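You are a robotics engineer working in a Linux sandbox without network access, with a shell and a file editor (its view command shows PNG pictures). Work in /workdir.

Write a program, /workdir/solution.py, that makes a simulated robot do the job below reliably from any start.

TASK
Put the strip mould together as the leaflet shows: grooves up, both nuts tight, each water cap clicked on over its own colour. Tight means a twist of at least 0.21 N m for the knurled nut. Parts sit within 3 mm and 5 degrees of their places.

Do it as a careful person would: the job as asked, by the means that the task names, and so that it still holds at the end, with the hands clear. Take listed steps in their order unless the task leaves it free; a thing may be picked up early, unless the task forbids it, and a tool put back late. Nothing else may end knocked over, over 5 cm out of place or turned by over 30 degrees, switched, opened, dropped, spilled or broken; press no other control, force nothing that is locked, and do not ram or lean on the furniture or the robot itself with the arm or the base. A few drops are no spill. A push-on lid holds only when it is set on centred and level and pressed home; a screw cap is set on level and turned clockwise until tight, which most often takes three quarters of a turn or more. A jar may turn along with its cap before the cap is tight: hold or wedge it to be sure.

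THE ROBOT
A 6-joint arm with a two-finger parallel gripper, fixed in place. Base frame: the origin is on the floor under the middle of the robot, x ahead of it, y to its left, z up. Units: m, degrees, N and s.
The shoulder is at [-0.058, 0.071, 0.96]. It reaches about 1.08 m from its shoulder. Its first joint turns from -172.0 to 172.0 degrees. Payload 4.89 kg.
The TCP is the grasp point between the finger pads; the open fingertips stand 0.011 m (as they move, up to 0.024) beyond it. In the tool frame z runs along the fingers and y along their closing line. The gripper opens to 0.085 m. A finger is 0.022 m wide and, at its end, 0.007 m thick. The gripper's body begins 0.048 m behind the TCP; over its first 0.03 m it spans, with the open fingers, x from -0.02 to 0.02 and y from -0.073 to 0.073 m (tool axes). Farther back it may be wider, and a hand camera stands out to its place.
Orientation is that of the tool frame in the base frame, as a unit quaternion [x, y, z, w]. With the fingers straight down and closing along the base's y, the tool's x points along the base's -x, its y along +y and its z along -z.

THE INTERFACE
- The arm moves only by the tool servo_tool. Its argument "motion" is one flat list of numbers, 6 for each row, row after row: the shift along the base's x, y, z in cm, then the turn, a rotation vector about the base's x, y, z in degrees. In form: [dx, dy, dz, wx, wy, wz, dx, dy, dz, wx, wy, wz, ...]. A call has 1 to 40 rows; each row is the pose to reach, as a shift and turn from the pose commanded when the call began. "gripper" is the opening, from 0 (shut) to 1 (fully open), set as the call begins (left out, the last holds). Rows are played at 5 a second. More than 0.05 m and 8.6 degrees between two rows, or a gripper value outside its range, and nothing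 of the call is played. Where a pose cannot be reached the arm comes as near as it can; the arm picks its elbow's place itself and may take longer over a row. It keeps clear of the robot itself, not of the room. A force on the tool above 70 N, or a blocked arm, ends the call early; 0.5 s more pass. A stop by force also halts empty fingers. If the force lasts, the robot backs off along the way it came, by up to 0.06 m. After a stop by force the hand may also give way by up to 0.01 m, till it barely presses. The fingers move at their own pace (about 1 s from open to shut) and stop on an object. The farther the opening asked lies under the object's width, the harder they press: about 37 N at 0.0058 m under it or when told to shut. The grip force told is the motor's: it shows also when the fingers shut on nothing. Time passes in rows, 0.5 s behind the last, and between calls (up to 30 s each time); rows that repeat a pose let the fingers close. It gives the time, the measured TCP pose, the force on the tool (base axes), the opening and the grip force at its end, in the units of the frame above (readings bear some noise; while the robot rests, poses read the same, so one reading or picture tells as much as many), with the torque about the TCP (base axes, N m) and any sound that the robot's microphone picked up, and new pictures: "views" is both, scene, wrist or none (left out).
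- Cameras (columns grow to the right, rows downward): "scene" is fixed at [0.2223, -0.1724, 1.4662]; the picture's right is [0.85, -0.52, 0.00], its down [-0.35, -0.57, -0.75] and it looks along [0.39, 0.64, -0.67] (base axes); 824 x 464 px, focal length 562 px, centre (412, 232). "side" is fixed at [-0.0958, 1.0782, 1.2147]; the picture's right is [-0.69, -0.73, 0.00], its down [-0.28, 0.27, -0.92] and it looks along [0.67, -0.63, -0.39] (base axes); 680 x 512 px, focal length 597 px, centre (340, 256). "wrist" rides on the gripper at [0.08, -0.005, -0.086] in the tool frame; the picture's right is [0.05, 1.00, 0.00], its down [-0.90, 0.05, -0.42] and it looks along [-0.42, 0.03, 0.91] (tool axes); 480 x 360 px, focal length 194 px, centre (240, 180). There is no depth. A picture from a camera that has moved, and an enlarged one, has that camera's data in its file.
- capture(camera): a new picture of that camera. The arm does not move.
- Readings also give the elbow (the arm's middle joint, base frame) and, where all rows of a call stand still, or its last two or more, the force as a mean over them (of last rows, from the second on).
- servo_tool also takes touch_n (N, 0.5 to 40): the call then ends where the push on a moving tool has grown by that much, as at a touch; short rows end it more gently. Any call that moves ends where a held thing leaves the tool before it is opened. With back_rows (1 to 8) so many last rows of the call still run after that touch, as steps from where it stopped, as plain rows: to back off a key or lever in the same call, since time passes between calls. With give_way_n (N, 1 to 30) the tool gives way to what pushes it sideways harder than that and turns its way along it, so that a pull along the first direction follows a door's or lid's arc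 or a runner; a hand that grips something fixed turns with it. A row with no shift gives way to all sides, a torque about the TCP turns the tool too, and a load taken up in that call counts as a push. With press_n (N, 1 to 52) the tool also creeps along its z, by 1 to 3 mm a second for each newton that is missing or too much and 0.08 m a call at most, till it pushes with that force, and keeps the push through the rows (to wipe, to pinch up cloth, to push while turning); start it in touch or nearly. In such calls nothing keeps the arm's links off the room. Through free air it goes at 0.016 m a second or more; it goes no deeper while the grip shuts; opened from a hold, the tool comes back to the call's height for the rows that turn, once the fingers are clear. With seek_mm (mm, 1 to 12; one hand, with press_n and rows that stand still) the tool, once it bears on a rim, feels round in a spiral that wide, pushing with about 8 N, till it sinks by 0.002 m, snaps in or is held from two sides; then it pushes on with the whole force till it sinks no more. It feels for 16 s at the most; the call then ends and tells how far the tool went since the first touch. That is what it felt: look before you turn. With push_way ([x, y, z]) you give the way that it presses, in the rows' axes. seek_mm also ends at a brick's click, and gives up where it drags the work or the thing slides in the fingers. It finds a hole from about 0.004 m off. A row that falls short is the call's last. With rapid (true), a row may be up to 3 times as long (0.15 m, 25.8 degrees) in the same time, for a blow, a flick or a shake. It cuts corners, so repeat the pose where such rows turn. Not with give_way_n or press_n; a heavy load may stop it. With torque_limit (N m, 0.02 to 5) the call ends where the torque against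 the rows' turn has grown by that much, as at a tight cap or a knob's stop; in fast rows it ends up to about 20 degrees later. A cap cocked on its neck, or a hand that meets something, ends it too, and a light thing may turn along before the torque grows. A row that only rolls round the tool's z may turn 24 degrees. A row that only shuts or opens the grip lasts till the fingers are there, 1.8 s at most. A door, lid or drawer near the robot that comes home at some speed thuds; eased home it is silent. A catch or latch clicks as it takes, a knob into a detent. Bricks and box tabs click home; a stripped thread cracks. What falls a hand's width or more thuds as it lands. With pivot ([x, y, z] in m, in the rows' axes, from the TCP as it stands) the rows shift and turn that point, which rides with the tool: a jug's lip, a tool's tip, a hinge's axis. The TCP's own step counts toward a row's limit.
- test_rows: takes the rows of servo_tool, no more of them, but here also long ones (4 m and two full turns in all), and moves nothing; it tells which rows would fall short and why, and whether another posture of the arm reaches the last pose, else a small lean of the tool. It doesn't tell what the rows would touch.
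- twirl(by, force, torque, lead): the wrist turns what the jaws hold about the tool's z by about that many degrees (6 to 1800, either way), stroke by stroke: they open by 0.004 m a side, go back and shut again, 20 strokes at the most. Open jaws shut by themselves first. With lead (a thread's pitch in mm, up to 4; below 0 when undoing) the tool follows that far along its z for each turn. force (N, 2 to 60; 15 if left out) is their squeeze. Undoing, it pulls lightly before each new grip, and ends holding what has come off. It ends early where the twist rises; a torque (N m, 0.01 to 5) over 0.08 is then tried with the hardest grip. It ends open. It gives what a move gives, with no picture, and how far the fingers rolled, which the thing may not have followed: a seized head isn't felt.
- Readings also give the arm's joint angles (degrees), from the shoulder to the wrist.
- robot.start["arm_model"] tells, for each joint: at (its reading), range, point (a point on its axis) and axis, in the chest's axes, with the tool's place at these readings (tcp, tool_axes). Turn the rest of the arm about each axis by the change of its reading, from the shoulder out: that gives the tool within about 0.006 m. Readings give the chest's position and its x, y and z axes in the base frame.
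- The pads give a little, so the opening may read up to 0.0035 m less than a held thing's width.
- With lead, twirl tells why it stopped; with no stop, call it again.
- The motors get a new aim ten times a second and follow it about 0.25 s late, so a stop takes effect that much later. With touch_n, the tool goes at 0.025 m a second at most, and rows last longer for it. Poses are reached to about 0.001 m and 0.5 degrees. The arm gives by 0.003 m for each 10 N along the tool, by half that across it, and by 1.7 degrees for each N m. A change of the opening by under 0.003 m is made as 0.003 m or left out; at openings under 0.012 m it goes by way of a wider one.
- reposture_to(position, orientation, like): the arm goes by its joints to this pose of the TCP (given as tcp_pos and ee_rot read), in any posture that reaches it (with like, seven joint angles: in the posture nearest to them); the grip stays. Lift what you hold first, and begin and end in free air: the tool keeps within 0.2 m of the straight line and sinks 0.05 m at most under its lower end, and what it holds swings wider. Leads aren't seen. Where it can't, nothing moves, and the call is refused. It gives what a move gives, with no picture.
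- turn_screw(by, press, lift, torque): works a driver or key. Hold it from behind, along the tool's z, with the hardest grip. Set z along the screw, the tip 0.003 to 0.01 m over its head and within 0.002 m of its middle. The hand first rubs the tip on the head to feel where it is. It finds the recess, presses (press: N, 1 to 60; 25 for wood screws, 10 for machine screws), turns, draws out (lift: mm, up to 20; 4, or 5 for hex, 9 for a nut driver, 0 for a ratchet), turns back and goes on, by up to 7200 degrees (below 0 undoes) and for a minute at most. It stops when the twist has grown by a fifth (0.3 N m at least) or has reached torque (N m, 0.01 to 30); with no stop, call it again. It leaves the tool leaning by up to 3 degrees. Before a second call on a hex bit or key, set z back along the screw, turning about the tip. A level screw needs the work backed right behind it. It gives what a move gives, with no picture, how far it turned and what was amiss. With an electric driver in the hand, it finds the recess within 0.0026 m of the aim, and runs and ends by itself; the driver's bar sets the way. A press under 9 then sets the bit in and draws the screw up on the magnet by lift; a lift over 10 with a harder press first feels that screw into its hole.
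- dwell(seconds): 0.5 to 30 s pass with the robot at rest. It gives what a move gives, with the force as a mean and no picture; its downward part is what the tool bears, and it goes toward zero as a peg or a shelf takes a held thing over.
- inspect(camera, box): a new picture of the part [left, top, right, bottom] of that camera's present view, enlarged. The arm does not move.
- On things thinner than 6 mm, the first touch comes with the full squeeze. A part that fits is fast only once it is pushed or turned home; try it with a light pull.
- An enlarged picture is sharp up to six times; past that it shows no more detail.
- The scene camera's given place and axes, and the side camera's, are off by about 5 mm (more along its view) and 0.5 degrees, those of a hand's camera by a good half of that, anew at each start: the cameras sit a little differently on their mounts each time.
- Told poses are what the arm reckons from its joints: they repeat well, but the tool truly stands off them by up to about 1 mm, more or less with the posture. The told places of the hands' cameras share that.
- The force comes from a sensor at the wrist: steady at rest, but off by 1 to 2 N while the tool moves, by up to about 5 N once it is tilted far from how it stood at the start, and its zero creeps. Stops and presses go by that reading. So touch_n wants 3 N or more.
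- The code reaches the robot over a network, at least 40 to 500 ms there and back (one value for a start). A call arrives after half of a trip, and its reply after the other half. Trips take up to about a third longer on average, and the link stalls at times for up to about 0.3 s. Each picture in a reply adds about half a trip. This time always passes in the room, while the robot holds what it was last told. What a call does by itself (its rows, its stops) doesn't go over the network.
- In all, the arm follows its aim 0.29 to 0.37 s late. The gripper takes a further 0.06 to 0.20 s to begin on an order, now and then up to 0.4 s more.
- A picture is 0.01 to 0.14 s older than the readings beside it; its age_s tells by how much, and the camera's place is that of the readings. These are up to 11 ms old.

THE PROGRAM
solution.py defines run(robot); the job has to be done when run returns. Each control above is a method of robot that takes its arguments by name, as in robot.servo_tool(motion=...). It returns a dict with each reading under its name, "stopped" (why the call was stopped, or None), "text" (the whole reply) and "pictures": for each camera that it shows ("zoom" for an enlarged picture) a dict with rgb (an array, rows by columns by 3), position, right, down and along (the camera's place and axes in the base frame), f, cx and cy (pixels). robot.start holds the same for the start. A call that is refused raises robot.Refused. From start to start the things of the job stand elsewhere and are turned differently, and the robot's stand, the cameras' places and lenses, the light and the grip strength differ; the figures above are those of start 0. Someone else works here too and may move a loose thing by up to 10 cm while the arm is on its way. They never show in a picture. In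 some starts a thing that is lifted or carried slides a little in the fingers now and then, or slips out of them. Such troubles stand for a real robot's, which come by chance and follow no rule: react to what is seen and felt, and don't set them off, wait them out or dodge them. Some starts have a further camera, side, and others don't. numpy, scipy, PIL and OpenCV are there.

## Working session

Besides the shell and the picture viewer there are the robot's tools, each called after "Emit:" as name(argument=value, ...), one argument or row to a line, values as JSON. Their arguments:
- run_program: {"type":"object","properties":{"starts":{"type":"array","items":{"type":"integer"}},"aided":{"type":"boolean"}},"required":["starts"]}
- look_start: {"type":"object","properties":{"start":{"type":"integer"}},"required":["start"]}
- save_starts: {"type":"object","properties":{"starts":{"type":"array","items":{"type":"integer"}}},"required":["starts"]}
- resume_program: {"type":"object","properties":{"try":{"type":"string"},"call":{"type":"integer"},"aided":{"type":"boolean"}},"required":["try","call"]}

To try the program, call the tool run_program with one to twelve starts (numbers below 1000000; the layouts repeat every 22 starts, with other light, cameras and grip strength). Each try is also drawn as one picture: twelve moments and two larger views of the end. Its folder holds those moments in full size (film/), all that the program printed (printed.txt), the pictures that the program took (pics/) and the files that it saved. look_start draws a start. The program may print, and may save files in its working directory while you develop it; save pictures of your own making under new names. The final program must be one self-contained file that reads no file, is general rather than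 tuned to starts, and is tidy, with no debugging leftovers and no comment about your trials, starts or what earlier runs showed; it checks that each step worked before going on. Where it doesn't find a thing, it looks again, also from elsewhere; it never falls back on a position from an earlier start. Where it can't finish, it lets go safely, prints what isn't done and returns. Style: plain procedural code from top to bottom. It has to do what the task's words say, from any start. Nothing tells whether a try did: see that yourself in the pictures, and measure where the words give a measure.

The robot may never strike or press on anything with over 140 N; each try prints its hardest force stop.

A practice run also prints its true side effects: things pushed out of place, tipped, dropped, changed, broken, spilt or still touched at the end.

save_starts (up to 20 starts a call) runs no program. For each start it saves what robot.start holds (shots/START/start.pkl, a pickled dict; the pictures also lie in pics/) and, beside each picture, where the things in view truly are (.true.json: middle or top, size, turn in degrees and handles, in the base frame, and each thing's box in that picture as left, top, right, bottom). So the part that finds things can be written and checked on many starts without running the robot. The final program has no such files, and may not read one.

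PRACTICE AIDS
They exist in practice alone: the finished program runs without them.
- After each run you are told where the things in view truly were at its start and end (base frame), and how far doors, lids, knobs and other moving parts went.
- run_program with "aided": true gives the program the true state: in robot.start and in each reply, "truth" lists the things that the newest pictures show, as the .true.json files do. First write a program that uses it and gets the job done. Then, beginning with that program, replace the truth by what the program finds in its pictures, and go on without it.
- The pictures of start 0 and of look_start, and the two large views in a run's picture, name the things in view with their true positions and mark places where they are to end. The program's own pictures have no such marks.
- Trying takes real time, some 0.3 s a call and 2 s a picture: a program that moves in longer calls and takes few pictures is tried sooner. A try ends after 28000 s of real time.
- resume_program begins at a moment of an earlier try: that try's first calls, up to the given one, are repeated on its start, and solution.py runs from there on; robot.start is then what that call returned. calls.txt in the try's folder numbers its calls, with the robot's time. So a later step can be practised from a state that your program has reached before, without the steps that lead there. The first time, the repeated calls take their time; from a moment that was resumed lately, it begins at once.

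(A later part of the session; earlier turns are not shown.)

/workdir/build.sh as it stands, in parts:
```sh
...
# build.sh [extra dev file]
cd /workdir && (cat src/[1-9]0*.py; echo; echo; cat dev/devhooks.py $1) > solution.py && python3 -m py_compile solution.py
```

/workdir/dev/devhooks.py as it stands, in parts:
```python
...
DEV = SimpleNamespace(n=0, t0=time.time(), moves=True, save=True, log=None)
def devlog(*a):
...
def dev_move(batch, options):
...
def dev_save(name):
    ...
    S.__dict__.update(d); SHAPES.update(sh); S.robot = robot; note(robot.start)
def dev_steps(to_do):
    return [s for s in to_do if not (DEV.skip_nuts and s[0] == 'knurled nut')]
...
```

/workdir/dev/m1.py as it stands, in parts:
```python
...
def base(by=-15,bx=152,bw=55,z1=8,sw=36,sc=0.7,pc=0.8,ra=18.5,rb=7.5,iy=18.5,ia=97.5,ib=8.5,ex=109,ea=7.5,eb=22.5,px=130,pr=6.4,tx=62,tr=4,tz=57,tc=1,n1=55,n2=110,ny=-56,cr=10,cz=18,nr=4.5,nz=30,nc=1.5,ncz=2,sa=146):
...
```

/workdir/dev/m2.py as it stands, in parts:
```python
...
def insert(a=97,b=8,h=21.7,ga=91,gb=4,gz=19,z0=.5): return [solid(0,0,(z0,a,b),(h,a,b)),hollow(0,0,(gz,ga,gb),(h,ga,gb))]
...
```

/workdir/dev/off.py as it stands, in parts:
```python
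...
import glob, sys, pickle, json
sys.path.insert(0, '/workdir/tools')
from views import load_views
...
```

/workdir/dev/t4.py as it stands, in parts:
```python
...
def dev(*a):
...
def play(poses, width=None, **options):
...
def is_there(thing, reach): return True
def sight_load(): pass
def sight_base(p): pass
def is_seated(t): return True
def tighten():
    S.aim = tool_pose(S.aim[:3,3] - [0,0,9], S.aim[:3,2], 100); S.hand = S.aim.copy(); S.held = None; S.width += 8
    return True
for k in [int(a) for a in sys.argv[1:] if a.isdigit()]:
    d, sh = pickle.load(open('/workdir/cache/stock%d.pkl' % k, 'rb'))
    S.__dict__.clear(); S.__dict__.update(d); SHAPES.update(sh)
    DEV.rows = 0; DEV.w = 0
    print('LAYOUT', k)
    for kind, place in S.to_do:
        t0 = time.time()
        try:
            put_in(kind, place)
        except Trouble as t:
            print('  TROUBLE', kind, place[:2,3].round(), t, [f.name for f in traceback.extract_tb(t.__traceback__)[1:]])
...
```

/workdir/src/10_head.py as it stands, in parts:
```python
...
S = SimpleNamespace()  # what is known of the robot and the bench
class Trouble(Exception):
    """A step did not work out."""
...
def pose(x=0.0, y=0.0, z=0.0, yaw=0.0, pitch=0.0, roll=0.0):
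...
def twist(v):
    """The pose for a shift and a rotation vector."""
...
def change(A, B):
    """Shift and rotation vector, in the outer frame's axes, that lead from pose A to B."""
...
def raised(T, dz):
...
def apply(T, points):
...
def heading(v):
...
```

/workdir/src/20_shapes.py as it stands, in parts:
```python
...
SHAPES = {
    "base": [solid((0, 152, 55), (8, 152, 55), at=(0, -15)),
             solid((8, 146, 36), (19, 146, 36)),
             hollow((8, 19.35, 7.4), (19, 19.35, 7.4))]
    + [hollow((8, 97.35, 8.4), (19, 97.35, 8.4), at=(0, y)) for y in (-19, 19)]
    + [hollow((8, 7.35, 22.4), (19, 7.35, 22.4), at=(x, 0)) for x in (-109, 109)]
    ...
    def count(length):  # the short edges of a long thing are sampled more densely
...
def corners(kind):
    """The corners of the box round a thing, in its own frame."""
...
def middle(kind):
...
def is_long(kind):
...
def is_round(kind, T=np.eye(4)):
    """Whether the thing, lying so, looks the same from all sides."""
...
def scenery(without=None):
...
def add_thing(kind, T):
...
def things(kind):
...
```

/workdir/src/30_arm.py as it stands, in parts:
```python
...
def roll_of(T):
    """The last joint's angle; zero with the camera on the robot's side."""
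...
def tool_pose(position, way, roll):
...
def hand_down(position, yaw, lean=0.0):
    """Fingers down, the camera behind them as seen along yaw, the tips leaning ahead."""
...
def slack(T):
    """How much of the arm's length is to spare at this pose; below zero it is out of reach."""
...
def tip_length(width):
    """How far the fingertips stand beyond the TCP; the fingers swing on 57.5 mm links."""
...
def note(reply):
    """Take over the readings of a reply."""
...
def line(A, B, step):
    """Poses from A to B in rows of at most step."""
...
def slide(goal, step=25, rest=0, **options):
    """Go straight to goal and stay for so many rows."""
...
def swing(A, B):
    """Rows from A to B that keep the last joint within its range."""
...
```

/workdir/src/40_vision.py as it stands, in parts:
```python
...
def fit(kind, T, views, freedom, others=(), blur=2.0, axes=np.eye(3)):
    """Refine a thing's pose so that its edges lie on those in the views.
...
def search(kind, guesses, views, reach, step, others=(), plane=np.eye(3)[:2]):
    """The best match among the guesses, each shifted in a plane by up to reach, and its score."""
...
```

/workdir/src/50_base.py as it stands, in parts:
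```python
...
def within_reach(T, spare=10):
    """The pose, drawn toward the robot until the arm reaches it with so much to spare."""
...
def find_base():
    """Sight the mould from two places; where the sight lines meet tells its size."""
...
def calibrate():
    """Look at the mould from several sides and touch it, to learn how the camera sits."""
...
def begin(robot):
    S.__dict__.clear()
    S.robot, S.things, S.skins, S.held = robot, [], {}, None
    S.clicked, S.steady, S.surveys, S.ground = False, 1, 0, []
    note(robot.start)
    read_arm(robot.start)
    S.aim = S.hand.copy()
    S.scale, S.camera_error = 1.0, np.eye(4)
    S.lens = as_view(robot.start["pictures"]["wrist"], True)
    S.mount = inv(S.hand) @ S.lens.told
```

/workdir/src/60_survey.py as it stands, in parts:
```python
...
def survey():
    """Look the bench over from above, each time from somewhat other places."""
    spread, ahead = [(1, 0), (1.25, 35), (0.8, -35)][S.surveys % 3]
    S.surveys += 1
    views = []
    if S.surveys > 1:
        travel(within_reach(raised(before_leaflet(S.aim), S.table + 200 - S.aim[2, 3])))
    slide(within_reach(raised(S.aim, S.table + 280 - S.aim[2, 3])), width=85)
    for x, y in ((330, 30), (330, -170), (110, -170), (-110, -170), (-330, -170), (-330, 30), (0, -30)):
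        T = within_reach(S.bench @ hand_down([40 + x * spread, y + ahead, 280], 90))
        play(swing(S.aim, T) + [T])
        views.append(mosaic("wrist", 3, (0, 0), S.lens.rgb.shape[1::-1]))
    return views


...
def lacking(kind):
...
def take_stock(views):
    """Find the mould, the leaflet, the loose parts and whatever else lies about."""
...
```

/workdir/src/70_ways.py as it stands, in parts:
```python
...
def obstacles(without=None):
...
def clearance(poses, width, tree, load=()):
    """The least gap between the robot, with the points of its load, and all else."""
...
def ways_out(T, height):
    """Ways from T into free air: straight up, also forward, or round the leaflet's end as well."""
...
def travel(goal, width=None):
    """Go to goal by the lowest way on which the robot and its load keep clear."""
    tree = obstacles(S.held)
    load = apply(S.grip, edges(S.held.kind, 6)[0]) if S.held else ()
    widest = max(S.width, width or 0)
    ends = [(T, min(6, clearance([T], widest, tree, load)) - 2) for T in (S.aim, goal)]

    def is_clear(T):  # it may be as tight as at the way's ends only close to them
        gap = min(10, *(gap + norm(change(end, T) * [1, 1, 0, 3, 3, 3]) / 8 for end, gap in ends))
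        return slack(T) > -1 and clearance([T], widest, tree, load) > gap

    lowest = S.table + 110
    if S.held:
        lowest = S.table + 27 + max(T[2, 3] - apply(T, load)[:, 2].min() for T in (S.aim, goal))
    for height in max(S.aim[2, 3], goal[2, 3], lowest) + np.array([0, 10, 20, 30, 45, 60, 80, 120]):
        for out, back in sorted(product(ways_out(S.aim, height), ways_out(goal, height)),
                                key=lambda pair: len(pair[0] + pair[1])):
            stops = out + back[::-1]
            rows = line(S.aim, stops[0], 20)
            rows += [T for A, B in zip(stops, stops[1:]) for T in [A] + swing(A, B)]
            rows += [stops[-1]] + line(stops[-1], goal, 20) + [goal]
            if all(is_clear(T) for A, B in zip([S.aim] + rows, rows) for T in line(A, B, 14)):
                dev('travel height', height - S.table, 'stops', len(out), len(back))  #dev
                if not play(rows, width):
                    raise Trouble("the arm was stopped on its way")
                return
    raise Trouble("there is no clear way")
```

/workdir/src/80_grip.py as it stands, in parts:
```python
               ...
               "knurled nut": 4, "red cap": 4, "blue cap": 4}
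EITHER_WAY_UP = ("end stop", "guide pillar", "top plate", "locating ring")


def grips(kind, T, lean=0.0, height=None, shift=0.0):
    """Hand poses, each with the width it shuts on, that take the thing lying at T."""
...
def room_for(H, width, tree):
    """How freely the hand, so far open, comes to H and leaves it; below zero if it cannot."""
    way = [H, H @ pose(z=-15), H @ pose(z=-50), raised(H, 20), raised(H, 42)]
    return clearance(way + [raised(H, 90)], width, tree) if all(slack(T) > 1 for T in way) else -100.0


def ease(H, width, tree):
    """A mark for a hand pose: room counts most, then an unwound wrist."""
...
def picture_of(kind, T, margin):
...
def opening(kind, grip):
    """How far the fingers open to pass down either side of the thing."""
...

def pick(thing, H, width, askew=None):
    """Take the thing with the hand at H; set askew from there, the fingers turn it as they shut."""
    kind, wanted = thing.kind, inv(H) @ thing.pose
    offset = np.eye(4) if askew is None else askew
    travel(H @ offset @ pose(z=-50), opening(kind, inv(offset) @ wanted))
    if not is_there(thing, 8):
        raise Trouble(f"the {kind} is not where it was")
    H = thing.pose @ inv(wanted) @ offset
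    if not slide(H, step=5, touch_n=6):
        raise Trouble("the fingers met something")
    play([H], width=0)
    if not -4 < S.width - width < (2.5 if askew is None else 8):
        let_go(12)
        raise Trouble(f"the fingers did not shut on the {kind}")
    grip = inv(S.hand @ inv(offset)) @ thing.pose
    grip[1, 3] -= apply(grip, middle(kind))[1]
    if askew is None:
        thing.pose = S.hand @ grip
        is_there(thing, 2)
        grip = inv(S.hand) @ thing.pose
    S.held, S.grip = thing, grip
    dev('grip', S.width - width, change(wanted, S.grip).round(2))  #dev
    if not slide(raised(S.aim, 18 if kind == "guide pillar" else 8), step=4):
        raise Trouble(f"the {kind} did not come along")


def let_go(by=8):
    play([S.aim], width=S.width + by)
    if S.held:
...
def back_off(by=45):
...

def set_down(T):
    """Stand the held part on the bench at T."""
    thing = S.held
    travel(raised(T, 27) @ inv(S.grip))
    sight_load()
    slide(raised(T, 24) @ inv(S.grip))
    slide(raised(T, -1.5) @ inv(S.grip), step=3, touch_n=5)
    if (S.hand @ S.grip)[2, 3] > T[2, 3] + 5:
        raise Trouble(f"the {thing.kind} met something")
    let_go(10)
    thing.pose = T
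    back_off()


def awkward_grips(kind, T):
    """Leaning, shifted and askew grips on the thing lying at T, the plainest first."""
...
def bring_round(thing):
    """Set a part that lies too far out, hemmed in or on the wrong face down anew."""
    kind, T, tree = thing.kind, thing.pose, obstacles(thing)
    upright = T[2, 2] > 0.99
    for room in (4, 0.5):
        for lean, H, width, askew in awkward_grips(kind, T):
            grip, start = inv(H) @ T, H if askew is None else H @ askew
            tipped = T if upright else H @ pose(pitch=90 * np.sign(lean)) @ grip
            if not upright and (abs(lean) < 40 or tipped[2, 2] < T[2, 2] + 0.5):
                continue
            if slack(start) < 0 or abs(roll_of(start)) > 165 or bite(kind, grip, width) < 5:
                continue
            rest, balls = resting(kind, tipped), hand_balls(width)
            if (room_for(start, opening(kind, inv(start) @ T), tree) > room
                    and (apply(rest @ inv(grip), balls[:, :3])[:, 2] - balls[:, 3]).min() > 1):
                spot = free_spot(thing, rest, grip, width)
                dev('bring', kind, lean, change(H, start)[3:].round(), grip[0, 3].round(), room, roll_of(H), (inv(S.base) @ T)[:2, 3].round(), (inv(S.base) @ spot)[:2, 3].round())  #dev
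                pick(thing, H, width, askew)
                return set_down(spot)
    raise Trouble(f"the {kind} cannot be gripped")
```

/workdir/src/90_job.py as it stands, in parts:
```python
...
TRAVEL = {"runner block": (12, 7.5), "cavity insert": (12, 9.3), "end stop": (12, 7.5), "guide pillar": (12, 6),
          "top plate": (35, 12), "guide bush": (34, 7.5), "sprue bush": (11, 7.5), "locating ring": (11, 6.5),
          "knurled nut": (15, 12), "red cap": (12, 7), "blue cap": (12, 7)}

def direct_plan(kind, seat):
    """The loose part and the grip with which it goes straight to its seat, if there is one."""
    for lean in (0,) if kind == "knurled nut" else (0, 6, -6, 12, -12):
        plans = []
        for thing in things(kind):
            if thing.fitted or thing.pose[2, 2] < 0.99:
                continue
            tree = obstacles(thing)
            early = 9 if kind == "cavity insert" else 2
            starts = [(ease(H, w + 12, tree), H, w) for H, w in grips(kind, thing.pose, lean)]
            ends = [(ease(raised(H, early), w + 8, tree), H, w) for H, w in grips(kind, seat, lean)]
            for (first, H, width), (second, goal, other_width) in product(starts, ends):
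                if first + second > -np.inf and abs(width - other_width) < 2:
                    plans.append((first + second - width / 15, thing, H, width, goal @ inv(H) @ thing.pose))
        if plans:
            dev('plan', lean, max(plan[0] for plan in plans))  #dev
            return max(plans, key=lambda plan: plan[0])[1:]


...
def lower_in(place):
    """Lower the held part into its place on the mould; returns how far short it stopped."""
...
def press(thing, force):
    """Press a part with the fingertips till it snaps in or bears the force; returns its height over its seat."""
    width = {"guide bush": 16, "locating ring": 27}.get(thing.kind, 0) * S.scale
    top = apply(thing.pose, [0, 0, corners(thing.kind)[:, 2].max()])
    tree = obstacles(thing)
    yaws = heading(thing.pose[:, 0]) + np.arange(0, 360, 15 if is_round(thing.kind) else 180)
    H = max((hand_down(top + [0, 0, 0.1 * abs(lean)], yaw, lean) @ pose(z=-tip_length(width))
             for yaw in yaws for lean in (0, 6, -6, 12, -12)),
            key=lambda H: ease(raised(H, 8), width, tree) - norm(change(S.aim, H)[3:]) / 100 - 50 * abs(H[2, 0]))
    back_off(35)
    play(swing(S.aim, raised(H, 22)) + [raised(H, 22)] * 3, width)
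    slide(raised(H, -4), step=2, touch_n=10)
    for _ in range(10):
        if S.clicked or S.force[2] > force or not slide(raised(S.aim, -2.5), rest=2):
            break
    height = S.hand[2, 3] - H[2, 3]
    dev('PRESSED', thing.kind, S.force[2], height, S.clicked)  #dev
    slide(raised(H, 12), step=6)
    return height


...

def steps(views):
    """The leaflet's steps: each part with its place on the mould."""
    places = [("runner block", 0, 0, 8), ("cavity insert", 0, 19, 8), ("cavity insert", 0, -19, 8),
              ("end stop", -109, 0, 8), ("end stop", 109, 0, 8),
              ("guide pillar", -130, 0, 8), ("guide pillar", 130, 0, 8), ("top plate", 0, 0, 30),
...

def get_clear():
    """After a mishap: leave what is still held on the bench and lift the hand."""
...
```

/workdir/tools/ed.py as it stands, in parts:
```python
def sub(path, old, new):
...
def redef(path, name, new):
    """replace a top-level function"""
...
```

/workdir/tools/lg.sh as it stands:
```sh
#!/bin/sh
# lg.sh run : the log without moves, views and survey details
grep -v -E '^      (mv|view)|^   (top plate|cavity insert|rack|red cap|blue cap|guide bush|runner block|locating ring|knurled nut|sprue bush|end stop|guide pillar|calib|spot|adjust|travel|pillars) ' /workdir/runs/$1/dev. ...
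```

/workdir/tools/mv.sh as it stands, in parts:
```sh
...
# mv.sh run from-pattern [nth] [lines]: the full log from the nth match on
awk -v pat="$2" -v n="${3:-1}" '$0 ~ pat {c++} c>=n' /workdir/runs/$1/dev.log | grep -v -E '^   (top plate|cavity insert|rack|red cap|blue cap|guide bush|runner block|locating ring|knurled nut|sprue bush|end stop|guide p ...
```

View /tmp/a.png

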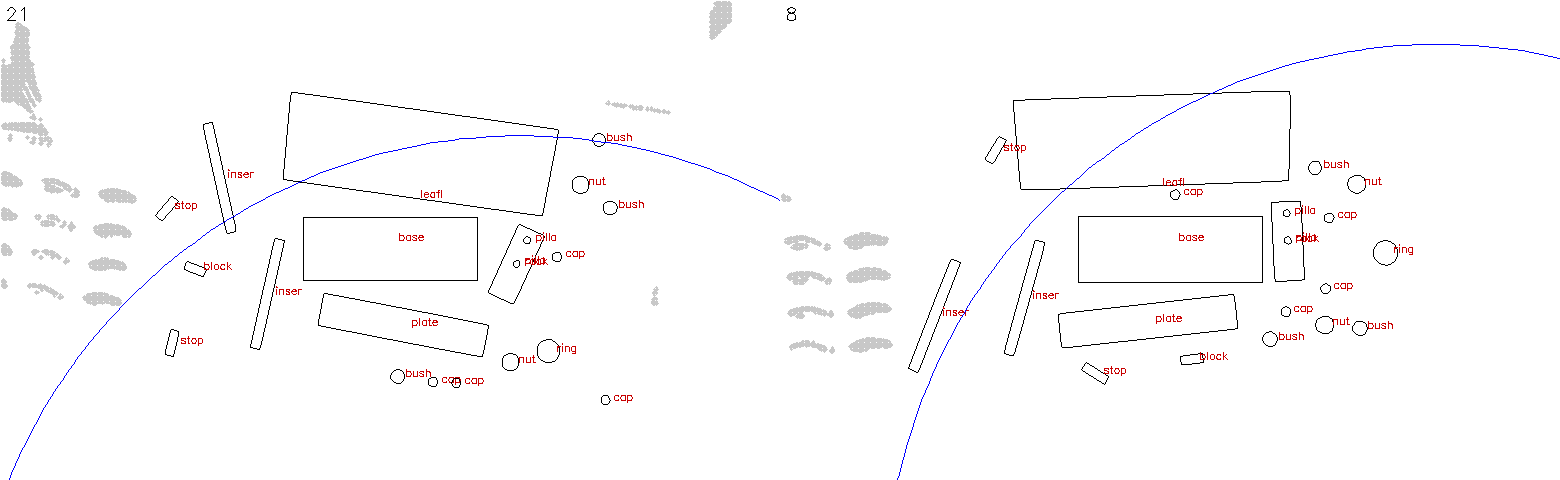

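```bash
cd /workdir && cat > dev/t14.py <<'EOF'
import sys
_argv = sys.argv; sys.argv = ['x']
exec(open('/workdir/dev/t4.py').read())
d, sh = pickle.load(open('/workdir/cache/stock21.pkl', 'rb'))
S.__dict__.clear(); S.__dict__.update(d); SHAPES.update(sh)
B = inv(S.base)
nut = max(things('knurled nut'), key=lambda t: (B @ t.pose)[1,3])
tree = obstacles(nut)
print((B@nut.pose)[:3,3], 'shoulder', apply(B, S.shoulder))
for H, w in grips('knurled nut', nut.pose):
    e = ease(H, w+12, tree)
    G = H @ pose(z=-50)
    s = ''
    if e > -100:
        for way in ways_out(G, G[2,3]+40):
            rows = line(G, way[0], 14) + [T for A, Bb in zip(way, way[1:]) for T0 in swing(A, Bb) for T in [T0]]
            s += ' | %.1f' % min(clearance([T], w+12, tree) for A,Bb in zip([G]+rows, rows) for T in line(A,Bb,14))
    print(round(roll_of(H)), round(heading((B@H)[:3,0])), round(e,1), round(room_for(H, w+12, tree),1), s)
EOF
python3 dev/t14.py
```

```text
[316.56  92.89   0.  ] shoulder [ 216.85 -745.55  219.7 ]
74 180 -inf -16.5 
59 -165 1.6 2.2  | 13.7 | 13.6 | 13.7
44 -150 3.2 3.7  | 3.7 | 3.7 | 3.7
29 -135 -inf -3.4 
14 -120 -inf -8.5 
-1 -105 -inf -8.8 
-16 -90 -inf -8.0 
-31 -75 -inf -6.8 
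-46 -60 -inf -0.7 
-61 -45 -inf -8.2 
-76 -30 -inf -12.7 
-91 -15 -inf -15.1 
-106 0 -inf -12.9 
-121 15 -inf -4.1 
-136 30 2.3 3.7  | 3.7 | 3.7 | 3.7
-151 45 -inf -3.4 
-166 60 -inf -8.5 
179 75 -inf -100.0 
164 90 -inf -8.0 
149 105 -inf -6.8 
134 120 -inf -7.6 
119 135 -inf -15.9 
104 150 -inf -16.4 
89 165 -inf -21.2 
```

```bash
cd /workdir && python3 - <<'EOF'
s = open('dev/t14.py').read()
s = s.replace("tree = obstacles(nut)", "S.things = [t for t in S.things if t.kind in ('base','leaflet','rack','knurled nut','red cap','blue cap')]\ntree = obstacles(nut)")
s = s.replace("            s += ", "            s += ' (%.1f)' % clearance([G], w+12, tree)\n            s += ")
open('dev/t14.py','w').write(s)
EOF
python3 dev/t14.py; tools/lg.sh 014_start21 | tail -30
```

```text
[316.56  92.89   0.  ] shoulder [ 216.85 -745.55  219.7 ]
74 180 -inf -16.5 
59 -165 1.6 2.2  (16.7) | 13.7 (16.7) | 13.6 (16.7) | 13.7
44 -150 3.2 3.7  (8.5) | 3.7 (8.5) | 3.7 (8.5) | 3.7
29 -135 -inf -3.4 
14 -120 -inf -8.5 
-1 -105 -inf -8.8 
-16 -90 -inf -8.0 
-31 -75 -inf -6.8 
-46 -60 -inf -0.7 
-61 -45 -inf -8.2 
-76 -30 -inf -12.7 
-91 -15 -inf -15.1 
-106 0 -inf -12.9 
-121 15 -inf -4.1 
-136 30 2.3 3.7  (8.5) | 3.7 (8.5) | 3.7 (8.5) | 3.7
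-151 45 -inf -3.4 
-166 60 -inf -8.5 
179 75 -inf -100.0 
164 90 -inf -8.0 
149 105 -inf -6.8 
134 120 -inf -7.6 
119 135 -inf -15.9 
104 150 -inf -16.4 
89 165 -inf -21.2 
 plan 0 9.938
 there locating ring 0.681 [-0.03 0.45 0. 0. 0. 0. ]
 there locating ring 0.594 [0.09 0.07 0. 0. 0. 0. ]
 grip -0.9 [ 0.12 -0.08 -0.11 0.01 0.11 0.29]
 load locating ring 0.632 [ 0.46 0.07 0.01 0.09 -0.03 -0. ] 0.651 [ 0.07 0.06 0.5 0.09 -0.67 -0. ]
 base 0.571 [ 0.14 -0.22 0.04 0. 0. 0.01]
 LOWERED locating ring (0, 0) [-0.1 -0.09 0.45 0.14 -0.1 0.12] 0.454
 seated locating ring 0.742 [-0.02 0.44 -0.19 0. 0. 0. ]
===== knurled nut [-59. 0.]
 plan 0 12.644
 there knurled nut 0.539 [0.01 0.29 0. 0. 0. 0. ]
 there knurled nut 0.532 [-0.16 0.04 0. 0. 0. 0. ]
 grip 0.073 [-0.19 0.16 -0.68 0.09 -0.24 -0.29]
 load knurled nut 0.577 [-0.13 0.26 0.01 -0.19 0.05 -0. ] 0.686 [-0.17 0.22 0.4 0.19 1.58 0. ]
 base 0.698 [-0.23 -0.28 0.03 0. 0. -0.03]
 LOWERED knurled nut (0, 0) [-0.3 0.28 7.14 -0.3 0.1 0.24] 7.142
 seated knurled nut 0.585 [-0.46 0.64 0.05 0. 0. 0. ]
===== knurled nut [59. 0.]
 plan 0 7.225
TROUBLE there is no clear way
===== knurled nut [59. 0.]
 follow base 0.662 [ 0.01 -0.13 0. 0. 0. 0.03]
 STOCK lacking {} []
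 plan 0 7.26
TROUBLE there is no clear way
===== knurled nut [59. 0.]
 follow base 0.735 [-0.08 -0.02 0. 0. 0. -0.01]
 STOCK lacking {} []
 plan 0 7.418
TROUBLE there is no clear way
```

```bash
cd /workdir && for r in 014_start9 014_start14 014_start16 014_start20; do echo == $r; grep -h -E "twirl|rolled|LOWERED knurled" runs/$r/dev.log | sed 's/  */ /g' | cut -c1-330 | head -14; done; cat dev/e8.py
```

```text
== 014_start9
 LOWERED knurled nut (0, 0) [ 0.17 0.88 8.13 -0.22 0.04 0.14] 8.132
 mv t=657 n=1 {} p [-62.1 -1. 75.7] err [0. 0. 0. 0. 0. 0.] F [-0.2 -0.1 0.4] T [-0.03 -0.01 0.01] w 45.0 g 0 fingers rolled: 1050.0 strokes: 7
 mv t=720 n=1 {} p [-63.3 -0.4 73.4] err [0. 0. 0. 0. 0. 0.] F [-0.7 -0.7 0.1] T [ 0.1 -0.11 -0.01] w 45.0 g 0 fingers rolled: 900.0 strokes: 6
 mv t=781 n=1 {} p [-63.5 -0.6 71.1] err [0. 0. 0. 0. 0. 0.] F [-0.8 -0.3 0.6] T [ 0.06 -0.08 0.01] w 45.0 g 0 fingers rolled: 638.0 strokes: 6 stopped: the twist at the wrist rose to the torque asked for
 LOWERED knurled nut (0, 0) [-0.2 0.65 8.53 -0.13 -0.07 -0.23] 8.53
 mv t=874 n=1 {} p [62.7 -0.1 76. ] err [0. 0. 0. 0. 0. 0.] F [-0.4 -0.3 0.7] T [ 0.04 -0.04 0.02] w 45.0 g 0 fingers rolled: 1040.0 strokes: 7
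 mv t=938 n=1 {} p [62.6 0.2 72.9] err [0. 0. 0. 0. 0. 0.] F [-0.4 -0.7 0.3] T [ 0.08 -0.05 0.03] w 45.0 g 0 fingers rolled: 900.0 strokes: 6
 mv t=1000 n=1 {} p [62.5 0.1 71.9] err [0. 0. 0. 0. 0. 0.] F [-0.4 -0.3 0.6] T [ 0.05 -0.07 0.02] w 45.0 g 0 fingers rolled: 618.0 strokes: 6
 mv t=1070 n=1 {} p [62.3 0.5 71.6] err [0. 0. 0. 0. 0. 0.] F [-0.2 -0.6 0.3] T [ 0.12 -0.02 0.01] w 45.0 g 0 fingers rolled: 364.0 strokes: 8
 mv t=1143 n=1 {} p [63.1 -0.4 70.3] err [0. 0. 0. 0. 0. 0.] F [-0.2 -0.5 0.5] T [0.07 0.06 0.02] w 45.3 g 0 fingers rolled: 871.0 strokes: 8
 mv t=1177 n=1 {} p [63.3 0.6 71. ] err [0. 0. 0. 0. 0. 0.] F [-0.1 -0.8 0.6] T [ 0.11 -0.01 0.01] w 45.3 g 0 fingers rolled: 58.0 strokes: 4 stopped: the twist at the wrist rose to the torque asked for
== 014_start14
 LOWERED knurled nut (0, 0) [ 0. 0.36 7.14 -0. -0.03 0.03] 7.139
 mv t=640 n=1 {} p [-60.8 0.6 71.6] err [0. 0. 0. 0. 0. 0.] F [-0.8 -0.1 0.8] T [ 0.03 -0.12 0.03] w 44.8 g 0 fingers rolled: 1050.0 strokes: 7
 mv t=703 n=1 {} p [-61. 0.7 68.3] err [0. 0. 0. 0. 0. 0.] F [-0.4 -0.7 0.4] T [ 0.02 -0.03 0. ] w 44.0 g 0 fingers rolled: 900.0 strokes: 6
 mv t=772 n=1 {} p [-60.4 0.2 65.3] err [0. 0. 0. 0. 0. 0.] F [-0.7 -0.7 0.2] T [ 0.06 -0.09 0. ] w 43.2 g 0 fingers rolled: 720.0 strokes: 7
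 mv t=842 n=1 {} p [-62.1 0.2 65.2] err [0. 0. 0. 0. 0. 0.] F [-0.4 -0.5 0.4] T [ 0.07 -0.06 0.03] w 44.0 g 0 fingers rolled: 900.0 strokes: 6
 mv t=915 n=1 {} p [-62. 1.5 64.9] err [0. 0. 0. 0. 0. 0.] F [ 0.1 -0.2 0.7] T [-0.03 -0.02 0.01] w 43.2 g 0 fingers rolled: 900.0 strokes: 6
 mv t=953 n=1 {} p [-61.2 0.7 65.3] err [0. 0. 0. 0. 0. 0.] F [-0.9 -0.8 1. ] T [ 0.06 -0.07 0.01] w 44.0 g 0 fingers rolled: 221.0 strokes: 4 stopped: the twist at the wrist rose to the torque asked for
 LOWERED knurled nut (0, 0) [-0.24 0.19 6.75 0.18 -0.17 0.11] 6.747
 mv t=1067 n=1 {} p [61.3 0.4 73.6] err [0. 0. 0. 0. 0. 0.] F [ 0.2 -0.8 0.7] T [ 0.06 -0.02 0.02] w 44.8 g 0 fingers rolled: 1050.0 strokes: 7
 mv t=1130 n=1 {} p [61.5 0.5 70.4] err [0. 0. 0. 0. 0. 0.] F [-0.7 -0.5 0.3] T [ 0.05 -0.09 0.03] w 44.4 g 0 fingers rolled: 900.0 strokes: 6
 mv t=1196 n=1 {} p [61.3 0.7 67. ] err [0. 0. 0. 0. 0. 0.] F [-0.5 -1.1 0.7] T [ 0.12 -0.06 0.02] w 44.8 g 0 fingers rolled: 550.0 strokes: 7
 mv t=1238 n=1 {} p [61. 0.9 65. ] err [0. 0. 0. 0. 0. 0.] F [-0.6 -0.6 0.5] T [ 0.04 -0.08 0.01] w 43.2 g 0 fingers rolled: 417.0 strokes: 5 stopped: the twist at the wrist rose to the torque asked for
== 014_start16
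 LOWERED knurled nut (0, 0) [-0.29 0.09 8.21 0.03 0.07 0.04] 8.209
 mv t=780 n=1 {} p [-60.5 -0.4 71.1] err [0. 0. 0. 0. 0. 0.] F [-1.1 0.1 -0.7] T [-0.05 -0.16 0.03] w 41.8 g 0 fingers rolled: 1050.0 strokes: 7
 mv t=844 n=1 {} p [-60.6 -0.6 67.7] err [0. 0. 0. 0. 0. 0.] F [-0.8 -0. -0.7] T [ 0.02 -0.08 0.03] w 41.8 g 0 fingers rolled: 900.0 strokes: 6
 mv t=893 n=1 {} p [-60.7 -0.2 66.2] err [0. 0. 0. 0. 0. 0.] F [-0.5 0. -0.9] T [ 0. -0.05 0.04] w 41.8 g 0 fingers rolled: 485.0 strokes: 5 stopped: the twist at the wrist rose to the torque asked for
 LOWERED knurled nut (0, 0) [-0.29 0.52 8.44 0.22 -0.17 0.28] 8.439
 mv t=983 n=1 {} p [59.1 -0.1 72.2] err [0. 0. 0. 0. 0. 0.] F [-1.2 -0. -0.9] T [ 0.01 -0.12 0.02] w 42.5 g 0 fingers rolled: 1060.0 strokes: 7
 mv t=1048 n=1 {} p [59.2 0.1 69.3] err [0. 0. 0. 0. 0. 0.] F [-1.2 0.3 -1.4] T [-0.03 -0.18 0.04] w 42.5 g 0 fingers rolled: 900.0 strokes: 6
 mv t=1098 n=1 {} p [58.9 0.1 68.2] err [0. 0. 0. 0. 0. 0.] F [-0.8 0.4 -1.2] T [-0.09 -0.07 0.04] w 42.5 g 0 fingers rolled: 485.0 strokes: 5 stopped: the twist at the wrist rose to the torque asked for
== 014_start20
 LOWERED knurled nut (0, 0) [-0.02 0.19 8.33 0.04 -0.22 0.28] 8.329
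 mv t=575 n=1 {} p [-64.7 -0. 75.5] err [0. 0. 0. 0. 0. 0.] F [-0.4 0.4 -0.1] T [-0.05 -0.09 0. ] w 47.2 g 0 fingers rolled: 1040.0 strokes: 7
 mv t=640 n=1 {} p [-65.1 0.1 70.7] err [0. 0. 0. 0. 0. 0.] F [-0.4 0.5 -0.2] T [-0.06 -0.07 -0.02] w 46.4 g 0 fingers rolled: 900.0 strokes: 6
 mv t=689 n=1 {} p [-64.7 -0.5 69.3] err [0. 0. 0. 0. 0. 0.] F [-1.3 0.4 0.1] T [-0.03 -0.23 -0.02] w 45.2 g 0 fingers rolled: 361.0 strokes: 5 stopped: the twist at the wrist rose to the torque asked for
 LOWERED knurled nut (0, 0) [-0.31 0.43 8.34 -0.28 0.1 -0.25] 8.343
 mv t=783 n=1 {} p [64. 1.5 76.9] err [0. 0. 0. 0. 0. 0.] F [-0.5 -0.5 0.3] T [-0.01 -0.09 -0.01] w 47.2 g 0 fingers rolled: 1050.0 strokes: 7
 mv t=849 n=1 {} p [64.5 0.3 75.2] err [0. 0. 0. 0. 0. 0.] F [ 0.3 -0. -0.7] T [0.01 0. 0. ] w 47.2 g 0 fingers rolled: 900.0 strokes: 6
 mv t=897 n=1 {} p [64.7 -0. 75.6] err [0. 0. 0. 0. 0. 0.] F [-0.5 0. -0.2] T [-0.02 -0.07 -0.02] w 46.8 g 0 fingers rolled: 361.0 strokes: 5 stopped: the twist at the wrist rose to the torque asked for
def run(robot):
    S.robot = robot; S.clicked = False; note(robot.start); S.aim = S.hand.copy(); S.steady = 0
    def show(tag):
        r = robot.capture(camera='wrist')
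        ts = [t for t in r['truth'] if t['name'].split()[-1] in ('ring', 'plate') or 'sprue' in t['name'] or ('nut' in t['name'] and t['centre'][2] > 0.78)]
        print(tag, round(S.reply['clock']), S.force.round(), [(t['name'][:3], round(t['centre'][2]*1000), [v for k, v in t.items() if 'turn' in k or 'yaw' in k][0]) for t in ts], [l for l in S.reply['text'].splitlines() if 'heard' in l])
    goal = raised(S.hand, -7.14)
    show('begin')
    for torque in (0.28,)*6:
        lead = float(np.clip((S.hand[2,3]-goal[2,3]) / 2.5, 0.1, 1.5))
        note(robot.twirl(by=1800, force=20, torque=torque, lead=lead))
        show('twirl')
        if S.reply['stopped']: break
    S.aim = S.hand.copy(); S.steady = 0
    for i in range(2):
        note(robot.dwell(seconds=20)); show('dwell')
    top = goal[2,3] - tip_length(29) + 10.5 * 0.985
    H = S.hand.copy(); H[:2,3] = goal[:2,3]; H[2,3] = top + tip_length(17)
    slide(raised(H, 8), rest=2); show('up')
    play([S.aim] * 6, width=17); show('narrow')
    slide(raised(H, -4), step=2, touch_n=6); show('touch')
    for i in range(8):
        slide(raised(S.aim, -2.5), rest=2); show('press')
    note(robot.dwell(seconds=10)); show('dwell')
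```

```bash
cd /workdir && cat > dev/t15.py <<'EOF'
exec(open('/workdir/dev/off.py').read())
d, sh = pickle.load(open('/workdir/cache/stock8.pkl', 'rb'))
S.__dict__.clear(); S.__dict__.update(d); SHAPES['leaflet'] = sh['leaflet']; S.skins = {}
B = inv(S.base)
th = max(things('end stop'), key=lambda t: (B @ t.pose)[1,3])
S.things = [t for t in S.things if t.kind != 'cavity insert']
tree = obstacles(th)
print((B@th.pose)[:3,3], heading((B@th.pose)[:3,0]), 'shoulder', apply(B, S.shoulder), 'leaf', apply(B @ things('leaflet')[0].pose, corners('leaflet')).round())
c = apply(th.pose, middle('end stop'))
res = []
for yaw in range(60, 160, 7):
  for lean in range(32, 72, 4):
    for flip in (0, 1):
      for shift in (-8, 0, 8):
        for side in (0, 12, 24):
            Y = yaw + heading(S.base[:,0])
            p = apply(pose(*c[:2], S.table + 1.5 + 11*np.sin(np.radians(lean)), Y), [shift, side, 0])
            H = hand_down(p, Y, lean) @ pose(z=-tip_length(14), yaw=180*flip)
            if slack(H) < 0: continue
            w = opening('end stop', inv(H) @ th.pose) - 4
            if w > 85: continue
            r = room_for(H, w, tree)
            res.append((round(r,1), yaw, lean, flip, shift, side, round(w), round(slack(H)), round(roll_of(H))))
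for r in sorted(res, reverse=True)[:25]: print(r)
EOF
python3 dev/t15.py | sed 's/np.float64//g'
```

```text
[-291.19  150.7     0.  ] -120.98281826390964 shoulder [ 446.   -593.32  210.78] leaf [[-256.   80.    8.]
 [-261.  220.  310.]
 [-256.   92.    2.]
 [-261.  233.  304.]
 [ 204.   96.    8.]
 [ 199.  236.  310.]
 [ 204.  108.    2.]
 [ 199.  249.  304.]]
((-7.1), 109, 48, 1, 0, 12, 75, 9, -164)
((-7.1), 109, 48, 0, 0, 12, 75, 9, 16)
((-7.3), 102, 52, 1, -8, 12, 73, 5, -159)
((-7.3), 102, 52, 0, -8, 12, 73, 5, 21)
((-7.4), 116, 48, 1, 0, 0, 53, 24, -171)
((-7.4), 116, 48, 0, 0, 0, 53, 24, 9)
((-7.4), 109, 52, 1, -8, 0, 51, 25, -165)
((-7.4), 109, 52, 0, -8, 0, 51, 25, 15)
((-7.4), 102, 48, 1, -8, 12, 73, 3, -157)
((-7.4), 102, 48, 0, -8, 12, 73, 3, 23)
((-7.4), 102, 44, 1, -8, 0, 49, 6, -157)
((-7.4), 102, 44, 0, -8, 0, 49, 6, 23)
((-7.7), 123, 40, 0, -8, 12, 78, 23, 5)
((-7.7), 102, 56, 1, -8, 12, 73, 5, -160)
((-7.8), 102, 52, 1, 0, 0, 49, 6, -159)
((-7.8), 102, 52, 0, 0, 0, 49, 6, 21)
((-7.9), 130, 48, 0, -8, 12, 78, 42, -2)
((-7.9), 109, 44, 1, -8, 12, 75, 11, -163)
((-7.9), 109, 44, 0, -8, 12, 75, 11, 17)
((-7.9), 109, 36, 1, -8, 0, 51, 4, -162)
((-7.9), 109, 36, 0, -8, 0, 51, 4, 18)
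((-7.9), 102, 40, 1, -8, 0, 49, 1, -156)
((-7.9), 102, 40, 0, -8, 0, 49, 1, 24)
((-8.0), 137, 48, 0, 8, 12, 78, 29, -7)
((-8.0), 116, 48, 1, -8, 12, 77, 27, -170)
```

```bash
cd /workdir && ls runs/014_start14 runs/014_start14/film; python3 - <<'EOF'
import cv2
im = cv2.imread('/workdir/runs/014_start14/film.png'); print(im.shape)
h = im.shape[0]
cv2.imwrite('/tmp/a.png', im[int(h*0.55):])
EOF
```

```text
runs/014_start14:
calls.txt
dev.log
film
film.png
pics
printed.txt
solution.py
stock.pkl
views.pkl

runs/014_start14/film:
00_0s.png
01_41s.png
02_64s.png
03_144s.png
04_190s.png
05_277s.png
06_345s.png
07_483s.png
08_640s.png
09_1067s.png
10_1260s.png
11_1412s.png
(1000, 1280, 3)
```

View /tmp/a.png

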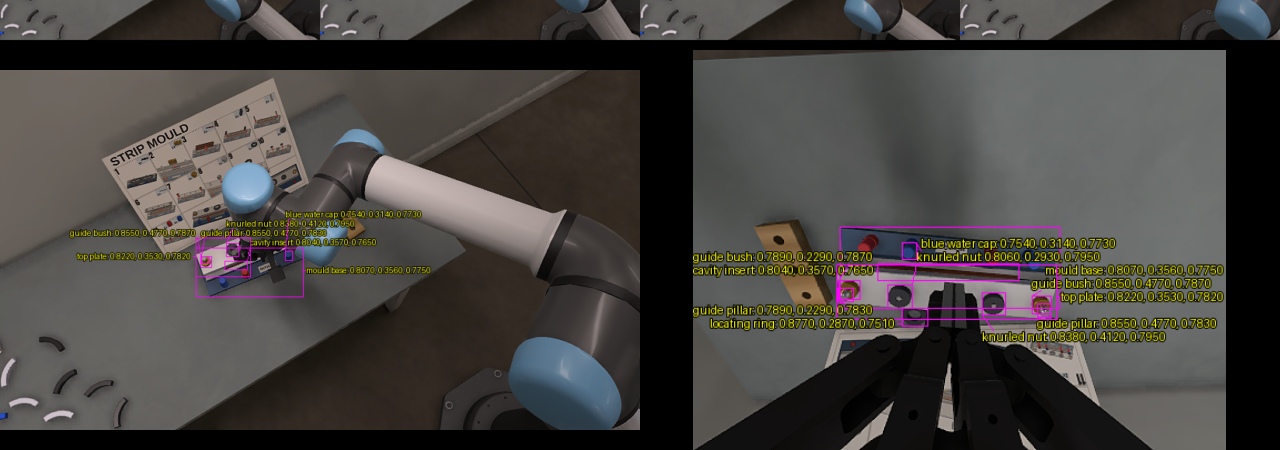

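```bash
cd /workdir && cp -r src src_bak_014b && python3 - <<'EOF'
import sys; sys.path.insert(0,'/workdir/tools')
from ed import *
# ---- ways
sub('70_ways.py', '''    def is_clear(T):  # it may be as tight as at the way's ends only close to them
        gap = min(10, *(gap + norm(change(end, T) * [1, 1, 0, 3, 3, 3]) / 8 for end, gap in ends))
        return slack(T) > -1 and clearance([T], widest, tree, load) > gap
''', '''    def is_clear(T, caution):  # it may be as tight as at the way's ends only close to them
        gap = min(10, *(gap + norm(change(end, T) * [1, 1, 0, 3, 3, 3]) / 8 for end, gap in ends))
        return slack(T) > -1 and clearance([T], widest, tree, load) > min(gap, caution * gap)
''')
sub('70_ways.py', '''    for height in max(S.aim[2, 3], goal[2, 3], lowest) + np.array([0, 10, 20, 30, 45, 60, 80, 120]):
''', '''    heights = max(S.aim[2, 3], goal[2, 3], lowest) + np.array([0, 10, 20, 30, 45, 60, 80, 120])
    for caution, height in product((1, 0.3), heights):
''')
sub('70_ways.py', 'if all(is_clear(T) for', 'if all(is_clear(T, caution) for')
# ---- grip
sub('80_grip.py', '''EITHER_WAY_UP = ("end stop", "guide pillar", "top plate", "locating ring")
''', '')
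sub('80_grip.py', '''    way = [H, H @ pose(z=-15), H @ pose(z=-50), raised(H, 20), raised(H, 42)]
    return clearance(way + [raised(H, 90)], width, tree) if all(slack(T) > 1 for T in way) else -100.0
''', '''    way = [H, H @ pose(z=-15), H @ pose(z=-50), raised(H, 20), raised(H, 42)]
    if any(slack(T) < 1 for T in way) or any(norm(change(H, failed)) < 5 for failed in S.failed):
        return -100.0
    return clearance(way + [raised(H, 90)], width, tree)
''')
redef('80_grip.py', 'sight_load', '''
def sight_load():
    """See how the part sits in the fingers."""
    kind, axes, others = S.held.kind, S.hand[:3, :3], scenery(S.held)
    T, long = S.hand @ S.grip, is_long(kind)
    views = [picture_of(kind, T, 5)]
    kept, kept_score = fit(kind, T, views, [0.5, 0.5, 0.02, 0.5 * long, 0.05, long], others, 0.5, axes)
    pads = S.hand @ pose(z=tip_length(S.width) - 5)
    guesses = [pads @ pose(pitch=tilt) @ inv(pads) @ T for tilt in np.linspace(-1, 1, 13) * (9 if long else 24)]
    T = search(kind, guesses, views, 9, 0.75, others, axes.T[[0, 2]])[0]
    T, score = fit(kind, T, views, [2, 1, 3, long, 4, long], others, 1, axes)
    dev('load', kind, kept_score, change(S.grip, inv(S.hand) @ kept).round(2), score, change(S.grip, inv(S.hand) @ T).round(2))  #dev
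    if max(score, kept_score) < 0.28:
        raise Trouble(f"the {kind} is not seen in the fingers")
    S.grip = inv(S.hand) @ (T if score > kept_score + (0.05 if long else 0.12) else kept)
''')
redef('80_grip.py', 'pick', '''
def pick(thing, H, width, askew=None):
    """Take the thing with the hand at H; set askew from there, the fingers turn it as they shut."""
    kind, wanted = thing.kind, inv(H) @ thing.pose
    offset = np.eye(4) if askew is None else askew
    S.failed.append(H @ offset)  # until it has worked
    travel(H @ offset @ pose(z=-50), opening(kind, inv(offset) @ wanted))
    if not is_there(thing, 8):
        raise Trouble(f"the {kind} is not where it was")
    H = thing.pose @ inv(wanted) @ offset
    if not slide(H, step=5, touch_n=6):
        raise Trouble("the fingers met something")
    play([H], width=0)
    if not -4 < S.width - width < (2.5 if askew is None else 8):
        let_go(12)
        raise Trouble(f"the fingers did not shut on the {kind}")
    grip = inv(S.hand @ inv(offset)) @ thing.pose
    grip[1, 3] -= apply(grip, middle(kind))[1]
    thing.pose = S.hand @ grip
    if askew is None and is_there(thing, 2):
        grip = inv(S.hand) @ thing.pose
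    if not is_long(kind):  # the pads square it up
        grip[:3, :3] = wanted[:3, :3]
    S.held, S.grip, S.taken = thing, grip, (S.hand @ grip, grip)
    dev('grip', S.width - width, change(wanted, S.grip).round(2))  #dev
    if not slide(raised(S.aim, 18 if kind == "guide pillar" else 8), step=4):
        raise Trouble(f"the {kind} did not come along")
''')
redef('80_grip.py', 'set_down', '''
def set_down(T):
    """Stand the held part at T."""
    thing = S.held
    travel(raised(T, 27) @ inv(S.grip))
    if is_long(thing.kind):
        sight_load()
        slide(raised(T, 24) @ inv(S.grip))
    slide(raised(T, -1.5) @ inv(S.grip), step=3, touch_n=5)
    if (S.hand @ S.grip)[2, 3] > T[2, 3] + 9:
        raise Trouble(f"the {thing.kind} met something")
    let_go(10)
    thing.pose = T
    back_off()
''')
sub('80_grip.py', '''    raise Trouble(f"the {kind} cannot be gripped")''', '''    S.failed = []
    raise Trouble(f"the {kind} cannot be gripped")''')
sub('50_base.py', '''    S.clicked, S.steady, S.surveys, S.ground = False, 1, 0, []
''', '''    S.clicked, S.steady, S.surveys = False, 1, 0
    S.ground, S.failed, S.steps = [], [], []
''')
# ---- job
sub('90_job.py', '''    for _ in range(10):
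        if S.clicked or S.force[2] > force or not slide(raised(S.aim, -2.5), rest=2):''', '''    for _ in range(11):
        if S.clicked or S.force[2] > force or not slide(raised(S.aim, -3.5), rest=2):''')
sub('90_job.py', '''def direct_plan(kind, seat):
    """The loose part and the grip with which it goes straight to its seat, if there is one."""
    for lean in (0,) if kind == "knurled nut" else (0, 6, -6, 12, -12):
        plans = []
        for thing in things(kind):
            if thing.fitted or thing.pose[2, 2] < 0.99:
                continue
''', '''def direct_plan(kind, loose, seat):
    """The loose part and the grip with which it goes straight to its seat, if there is one."""
    for lean in (0,) if kind == "knurled nut" else (0, 6, -6, 12, -12):
        plans = []
        for thing in loose:
            if thing.pose[2, 2] < 0.99:
                continue
''')
redef('90_job.py', 'tighten', '''
def tighten(short):
    """Run the gripped nut, so far short of its seat, down its stud until it takes the twist."""
    torque = float(np.clip(0.0115 * S.reply["grip_force"], 0.26, 0.32))  # short of where the pads slip
    goal, S.held = raised(S.hand, -short), None
    for _ in range(8):
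        note(S.robot.twirl(by=1800, force=20, torque=torque, lead=float(np.clip(short / 2.5, 0.1, 1.5))))
        S.aim, S.steady = S.hand.copy(), 0
        dev_move([S.aim], {})  #dev
        short = max(0, short - 1.4 * S.reply["fingers rolled"] / 360)
        if S.reply["stopped"]:
            break
        slide(tool_pose(goal[:3, 3] + [0, 0, short], np.array([0, 0, -1]), roll_of(S.hand)), rest=1)
    return "torque asked for" in S.reply["text"] and short < 2
''')
redef('90_job.py', 'put_in', '''
def fetch(kind, loose, place):
    """Take one of the loose parts over its place; returns the place, the way round that it goes in."""
    plan = direct_plan(kind, loose, S.base @ place)
    for _ in range(4):
        if plan is None:
            bring_round(min(loose, key=lambda thing: norm(thing.pose[:3, 3] - S.shoulder)))
            plan = direct_plan(kind, loose, S.base @ place)
    if plan is None:
        raise Trouble(f"no grip takes the {kind} to its place")
    thing, H, width, seat = plan
    pick(thing, H, width)
    travel(raised(seat, TRAVEL[kind][0] * S.scale + 8) @ inv(S.grip))
    return inv(S.base) @ seat


def lookout(x=0.0, yaw=90.0):
    """A pose from which the hand's camera overlooks the mould."""
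    return within_reach(S.base @ hand_down([x, -40, 150], yaw))


def look_at_seat(kind, place):
    """Look for a part that was left in or on its place."""
    seat, depth, views = S.base @ place, TRAVEL[kind][0] * S.scale, []
    for yaw in (60, 120):
        travel(lookout(place[0, 3] * 0.7, yaw), 85)
        views.append(picture_of(kind, raised(seat, depth / 2), 12 + depth / 2))
    T = search(kind, [raised(seat, z) for z in np.arange(0, depth + 2, 2)], views, 8, 1, scenery())[0]
    T, score = fit(kind, T, views, [3, 3, 3, 4, 4, 0 if is_round(kind) else 3], scenery(), 2)
    dev('AT SEAT', kind, score, change(place, inv(S.base) @ T).round(2))  #dev
    if score > 0.4:
        add_thing(kind, T)


def put_in(kind, place):
    """Fit a part of this kind in its place on the mould."""
    if lacking(kind):
        look_at_seat(kind, place)
    seat = S.base @ place
    loose = [thing for thing in things(kind) if not thing.fitted]
    loose = [thing for thing in loose if norm(change(seat, thing.pose)[:2]) < 15] or loose
    if not loose:
        raise Trouble(f"no {kind} is found")
    thing, S.clicked = loose[0], False
    short = thing.pose[2, 3] - seat[2, 3]
    if norm(change(seat, thing.pose)[:2]) > 2.5 or short > TRAVEL[kind][1] * S.scale:
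        place = fetch(kind, loose, place)
        thing, short = S.held, lower_in(place)
    elif kind == "knurled nut":
        H = min((H for H, _ in grips(kind, raised(seat, short))), key=lambda H: abs(roll_of(H)))
        travel(raised(H, 30), 45)
        slide(H, step=5, touch_n=6)
        play([S.aim], width=0)
    if kind == "knurled nut":
        done = tighten(short)
    else:
        let_go()
        done = short < 1.5 and not kind.endswith("cap")
    thing.pose = S.base @ place
    if kind.endswith("cap"):
        done = press(thing, 52) < 0.2 or S.clicked
    elif not done and kind != "knurled nut":
        done = any(press(thing, force) < 2 for force in (12, 40))
    back_off()
    if not (is_seated(thing) and done):
        raise Trouble(f"the {kind} is not home")
    thing.fitted, S.failed = True, []


def look_over():
    """Make sure that the parts on top are still in their places."""
    travel(lookout(), 85)
    gone = [thing for thing in S.things if thing.fitted and thing.pose[2, 3] > S.table + 14
            and thing.kind != "top plate" and not is_seated(thing)]
    for thing in gone:
        thing.fitted = False
    if gone:
        raise Trouble(f"the {gone[0].kind} has left its place")
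''')
sub('90_job.py', 'def steps(views):', 'def read_steps(views):')
redef('90_job.py', 'get_clear', '''
def open_steps():
    return [(kind, place) for kind, place in S.steps if not any(
        thing.fitted and norm(change(S.base @ place, thing.pose)[:3]) < 5 for thing in things(kind))]


def get_clear():
    """After a mishap: put back what is still held, and lift the hand."""
    play([S.aim] * 5)
    if S.held and S.width > 5:
        slide(within_reach(raised(S.aim, 10), 0))
        came_from, S.grip = S.taken
        set_down(came_from)
    else:
        S.held = None
        back_off(30)


def assemble():
    """See how things stand, and do the steps that are still open."""
    if not S.things:
        find_base()
        calibrate()
    views = survey()
    take_stock(views)
    S.steps = S.steps or read_steps(views)
    dev_stocked()  #dev
    for kind, place in open_steps():
        devlog('=====', kind, place[:2, 3].round())  #dev
        put_in(kind, place)
        if kind == "knurled nut":  # its jolts can shake other parts out
            look_over()
    look_over()
''')
redef('90_job.py', 'run', '''
def run(robot):
    begin(robot)
    setbacks = []  # how many steps were open at each mishap
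    while len(setbacks) < 14 and setbacks.count(len(open_steps())) < 5:
        try:
            if setbacks:
                get_clear()
            assemble()
            print("The mould is put together.")
            return
        except (Trouble, robot.Refused) as trouble:
            devlog('TROUBLE', trouble)  #dev
            print("Setback:", trouble)
            setbacks.append(len(open_steps()))
    print("Not done:", ", ".join(kind for kind, _ in open_steps()) if S.steps else "all steps")
    try:
        get_clear()
    except (Trouble, robot.Refused):  # leave the part on whatever is under it
        slide(raised(S.aim, -150), step=4, touch_n=5)
        let_go()
        back_off()
''')
sub('60_survey.py', '    if S.surveys > 1:\n', '    if things("leaflet"):\n')
s = open('dev/devhooks.py').read()
s = s[:s.index('def dev_steps')] + '''def dev_stocked():
    if S.surveys == 1: dev_save('stock.pkl')
    S.steps = [s for s in S.steps if not (DEV.skip_nuts and s[0] == 'knurled nut')]
DEV.skip_nuts = False
'''
open('dev/devhooks.py','w').write(s)
s = open('dev/t4.py').read()
s = s.replace("def tighten():", "def tighten(short):").replace("SHAPES.update(sh)", "SHAPES['leaflet'] = sh['leaflet']; S.failed = []; S.skins = {}")
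open('dev/t4.py','w').write(s)
EOF
grep -n "fingers rolled" runs/014_start9/calls.txt | head -2; grep -rn "rolled" dev/e*.py | head; ./build.sh && python3 dev/t4.py 21
```

```text
LAYOUT 21
   cavity insert time 6.1
    bring cavity insert 24 [0. 0. 0.] 2.0 4 10.57 [-285.  104.] [-233.   33.]
    bring end stop -24 [0. 0. 0.] -2.0 4 158.69 [-373.   53.] [-329.  -31.]
    plan 6 10.85
   knurled nut time 9.5
  rows 2224
```

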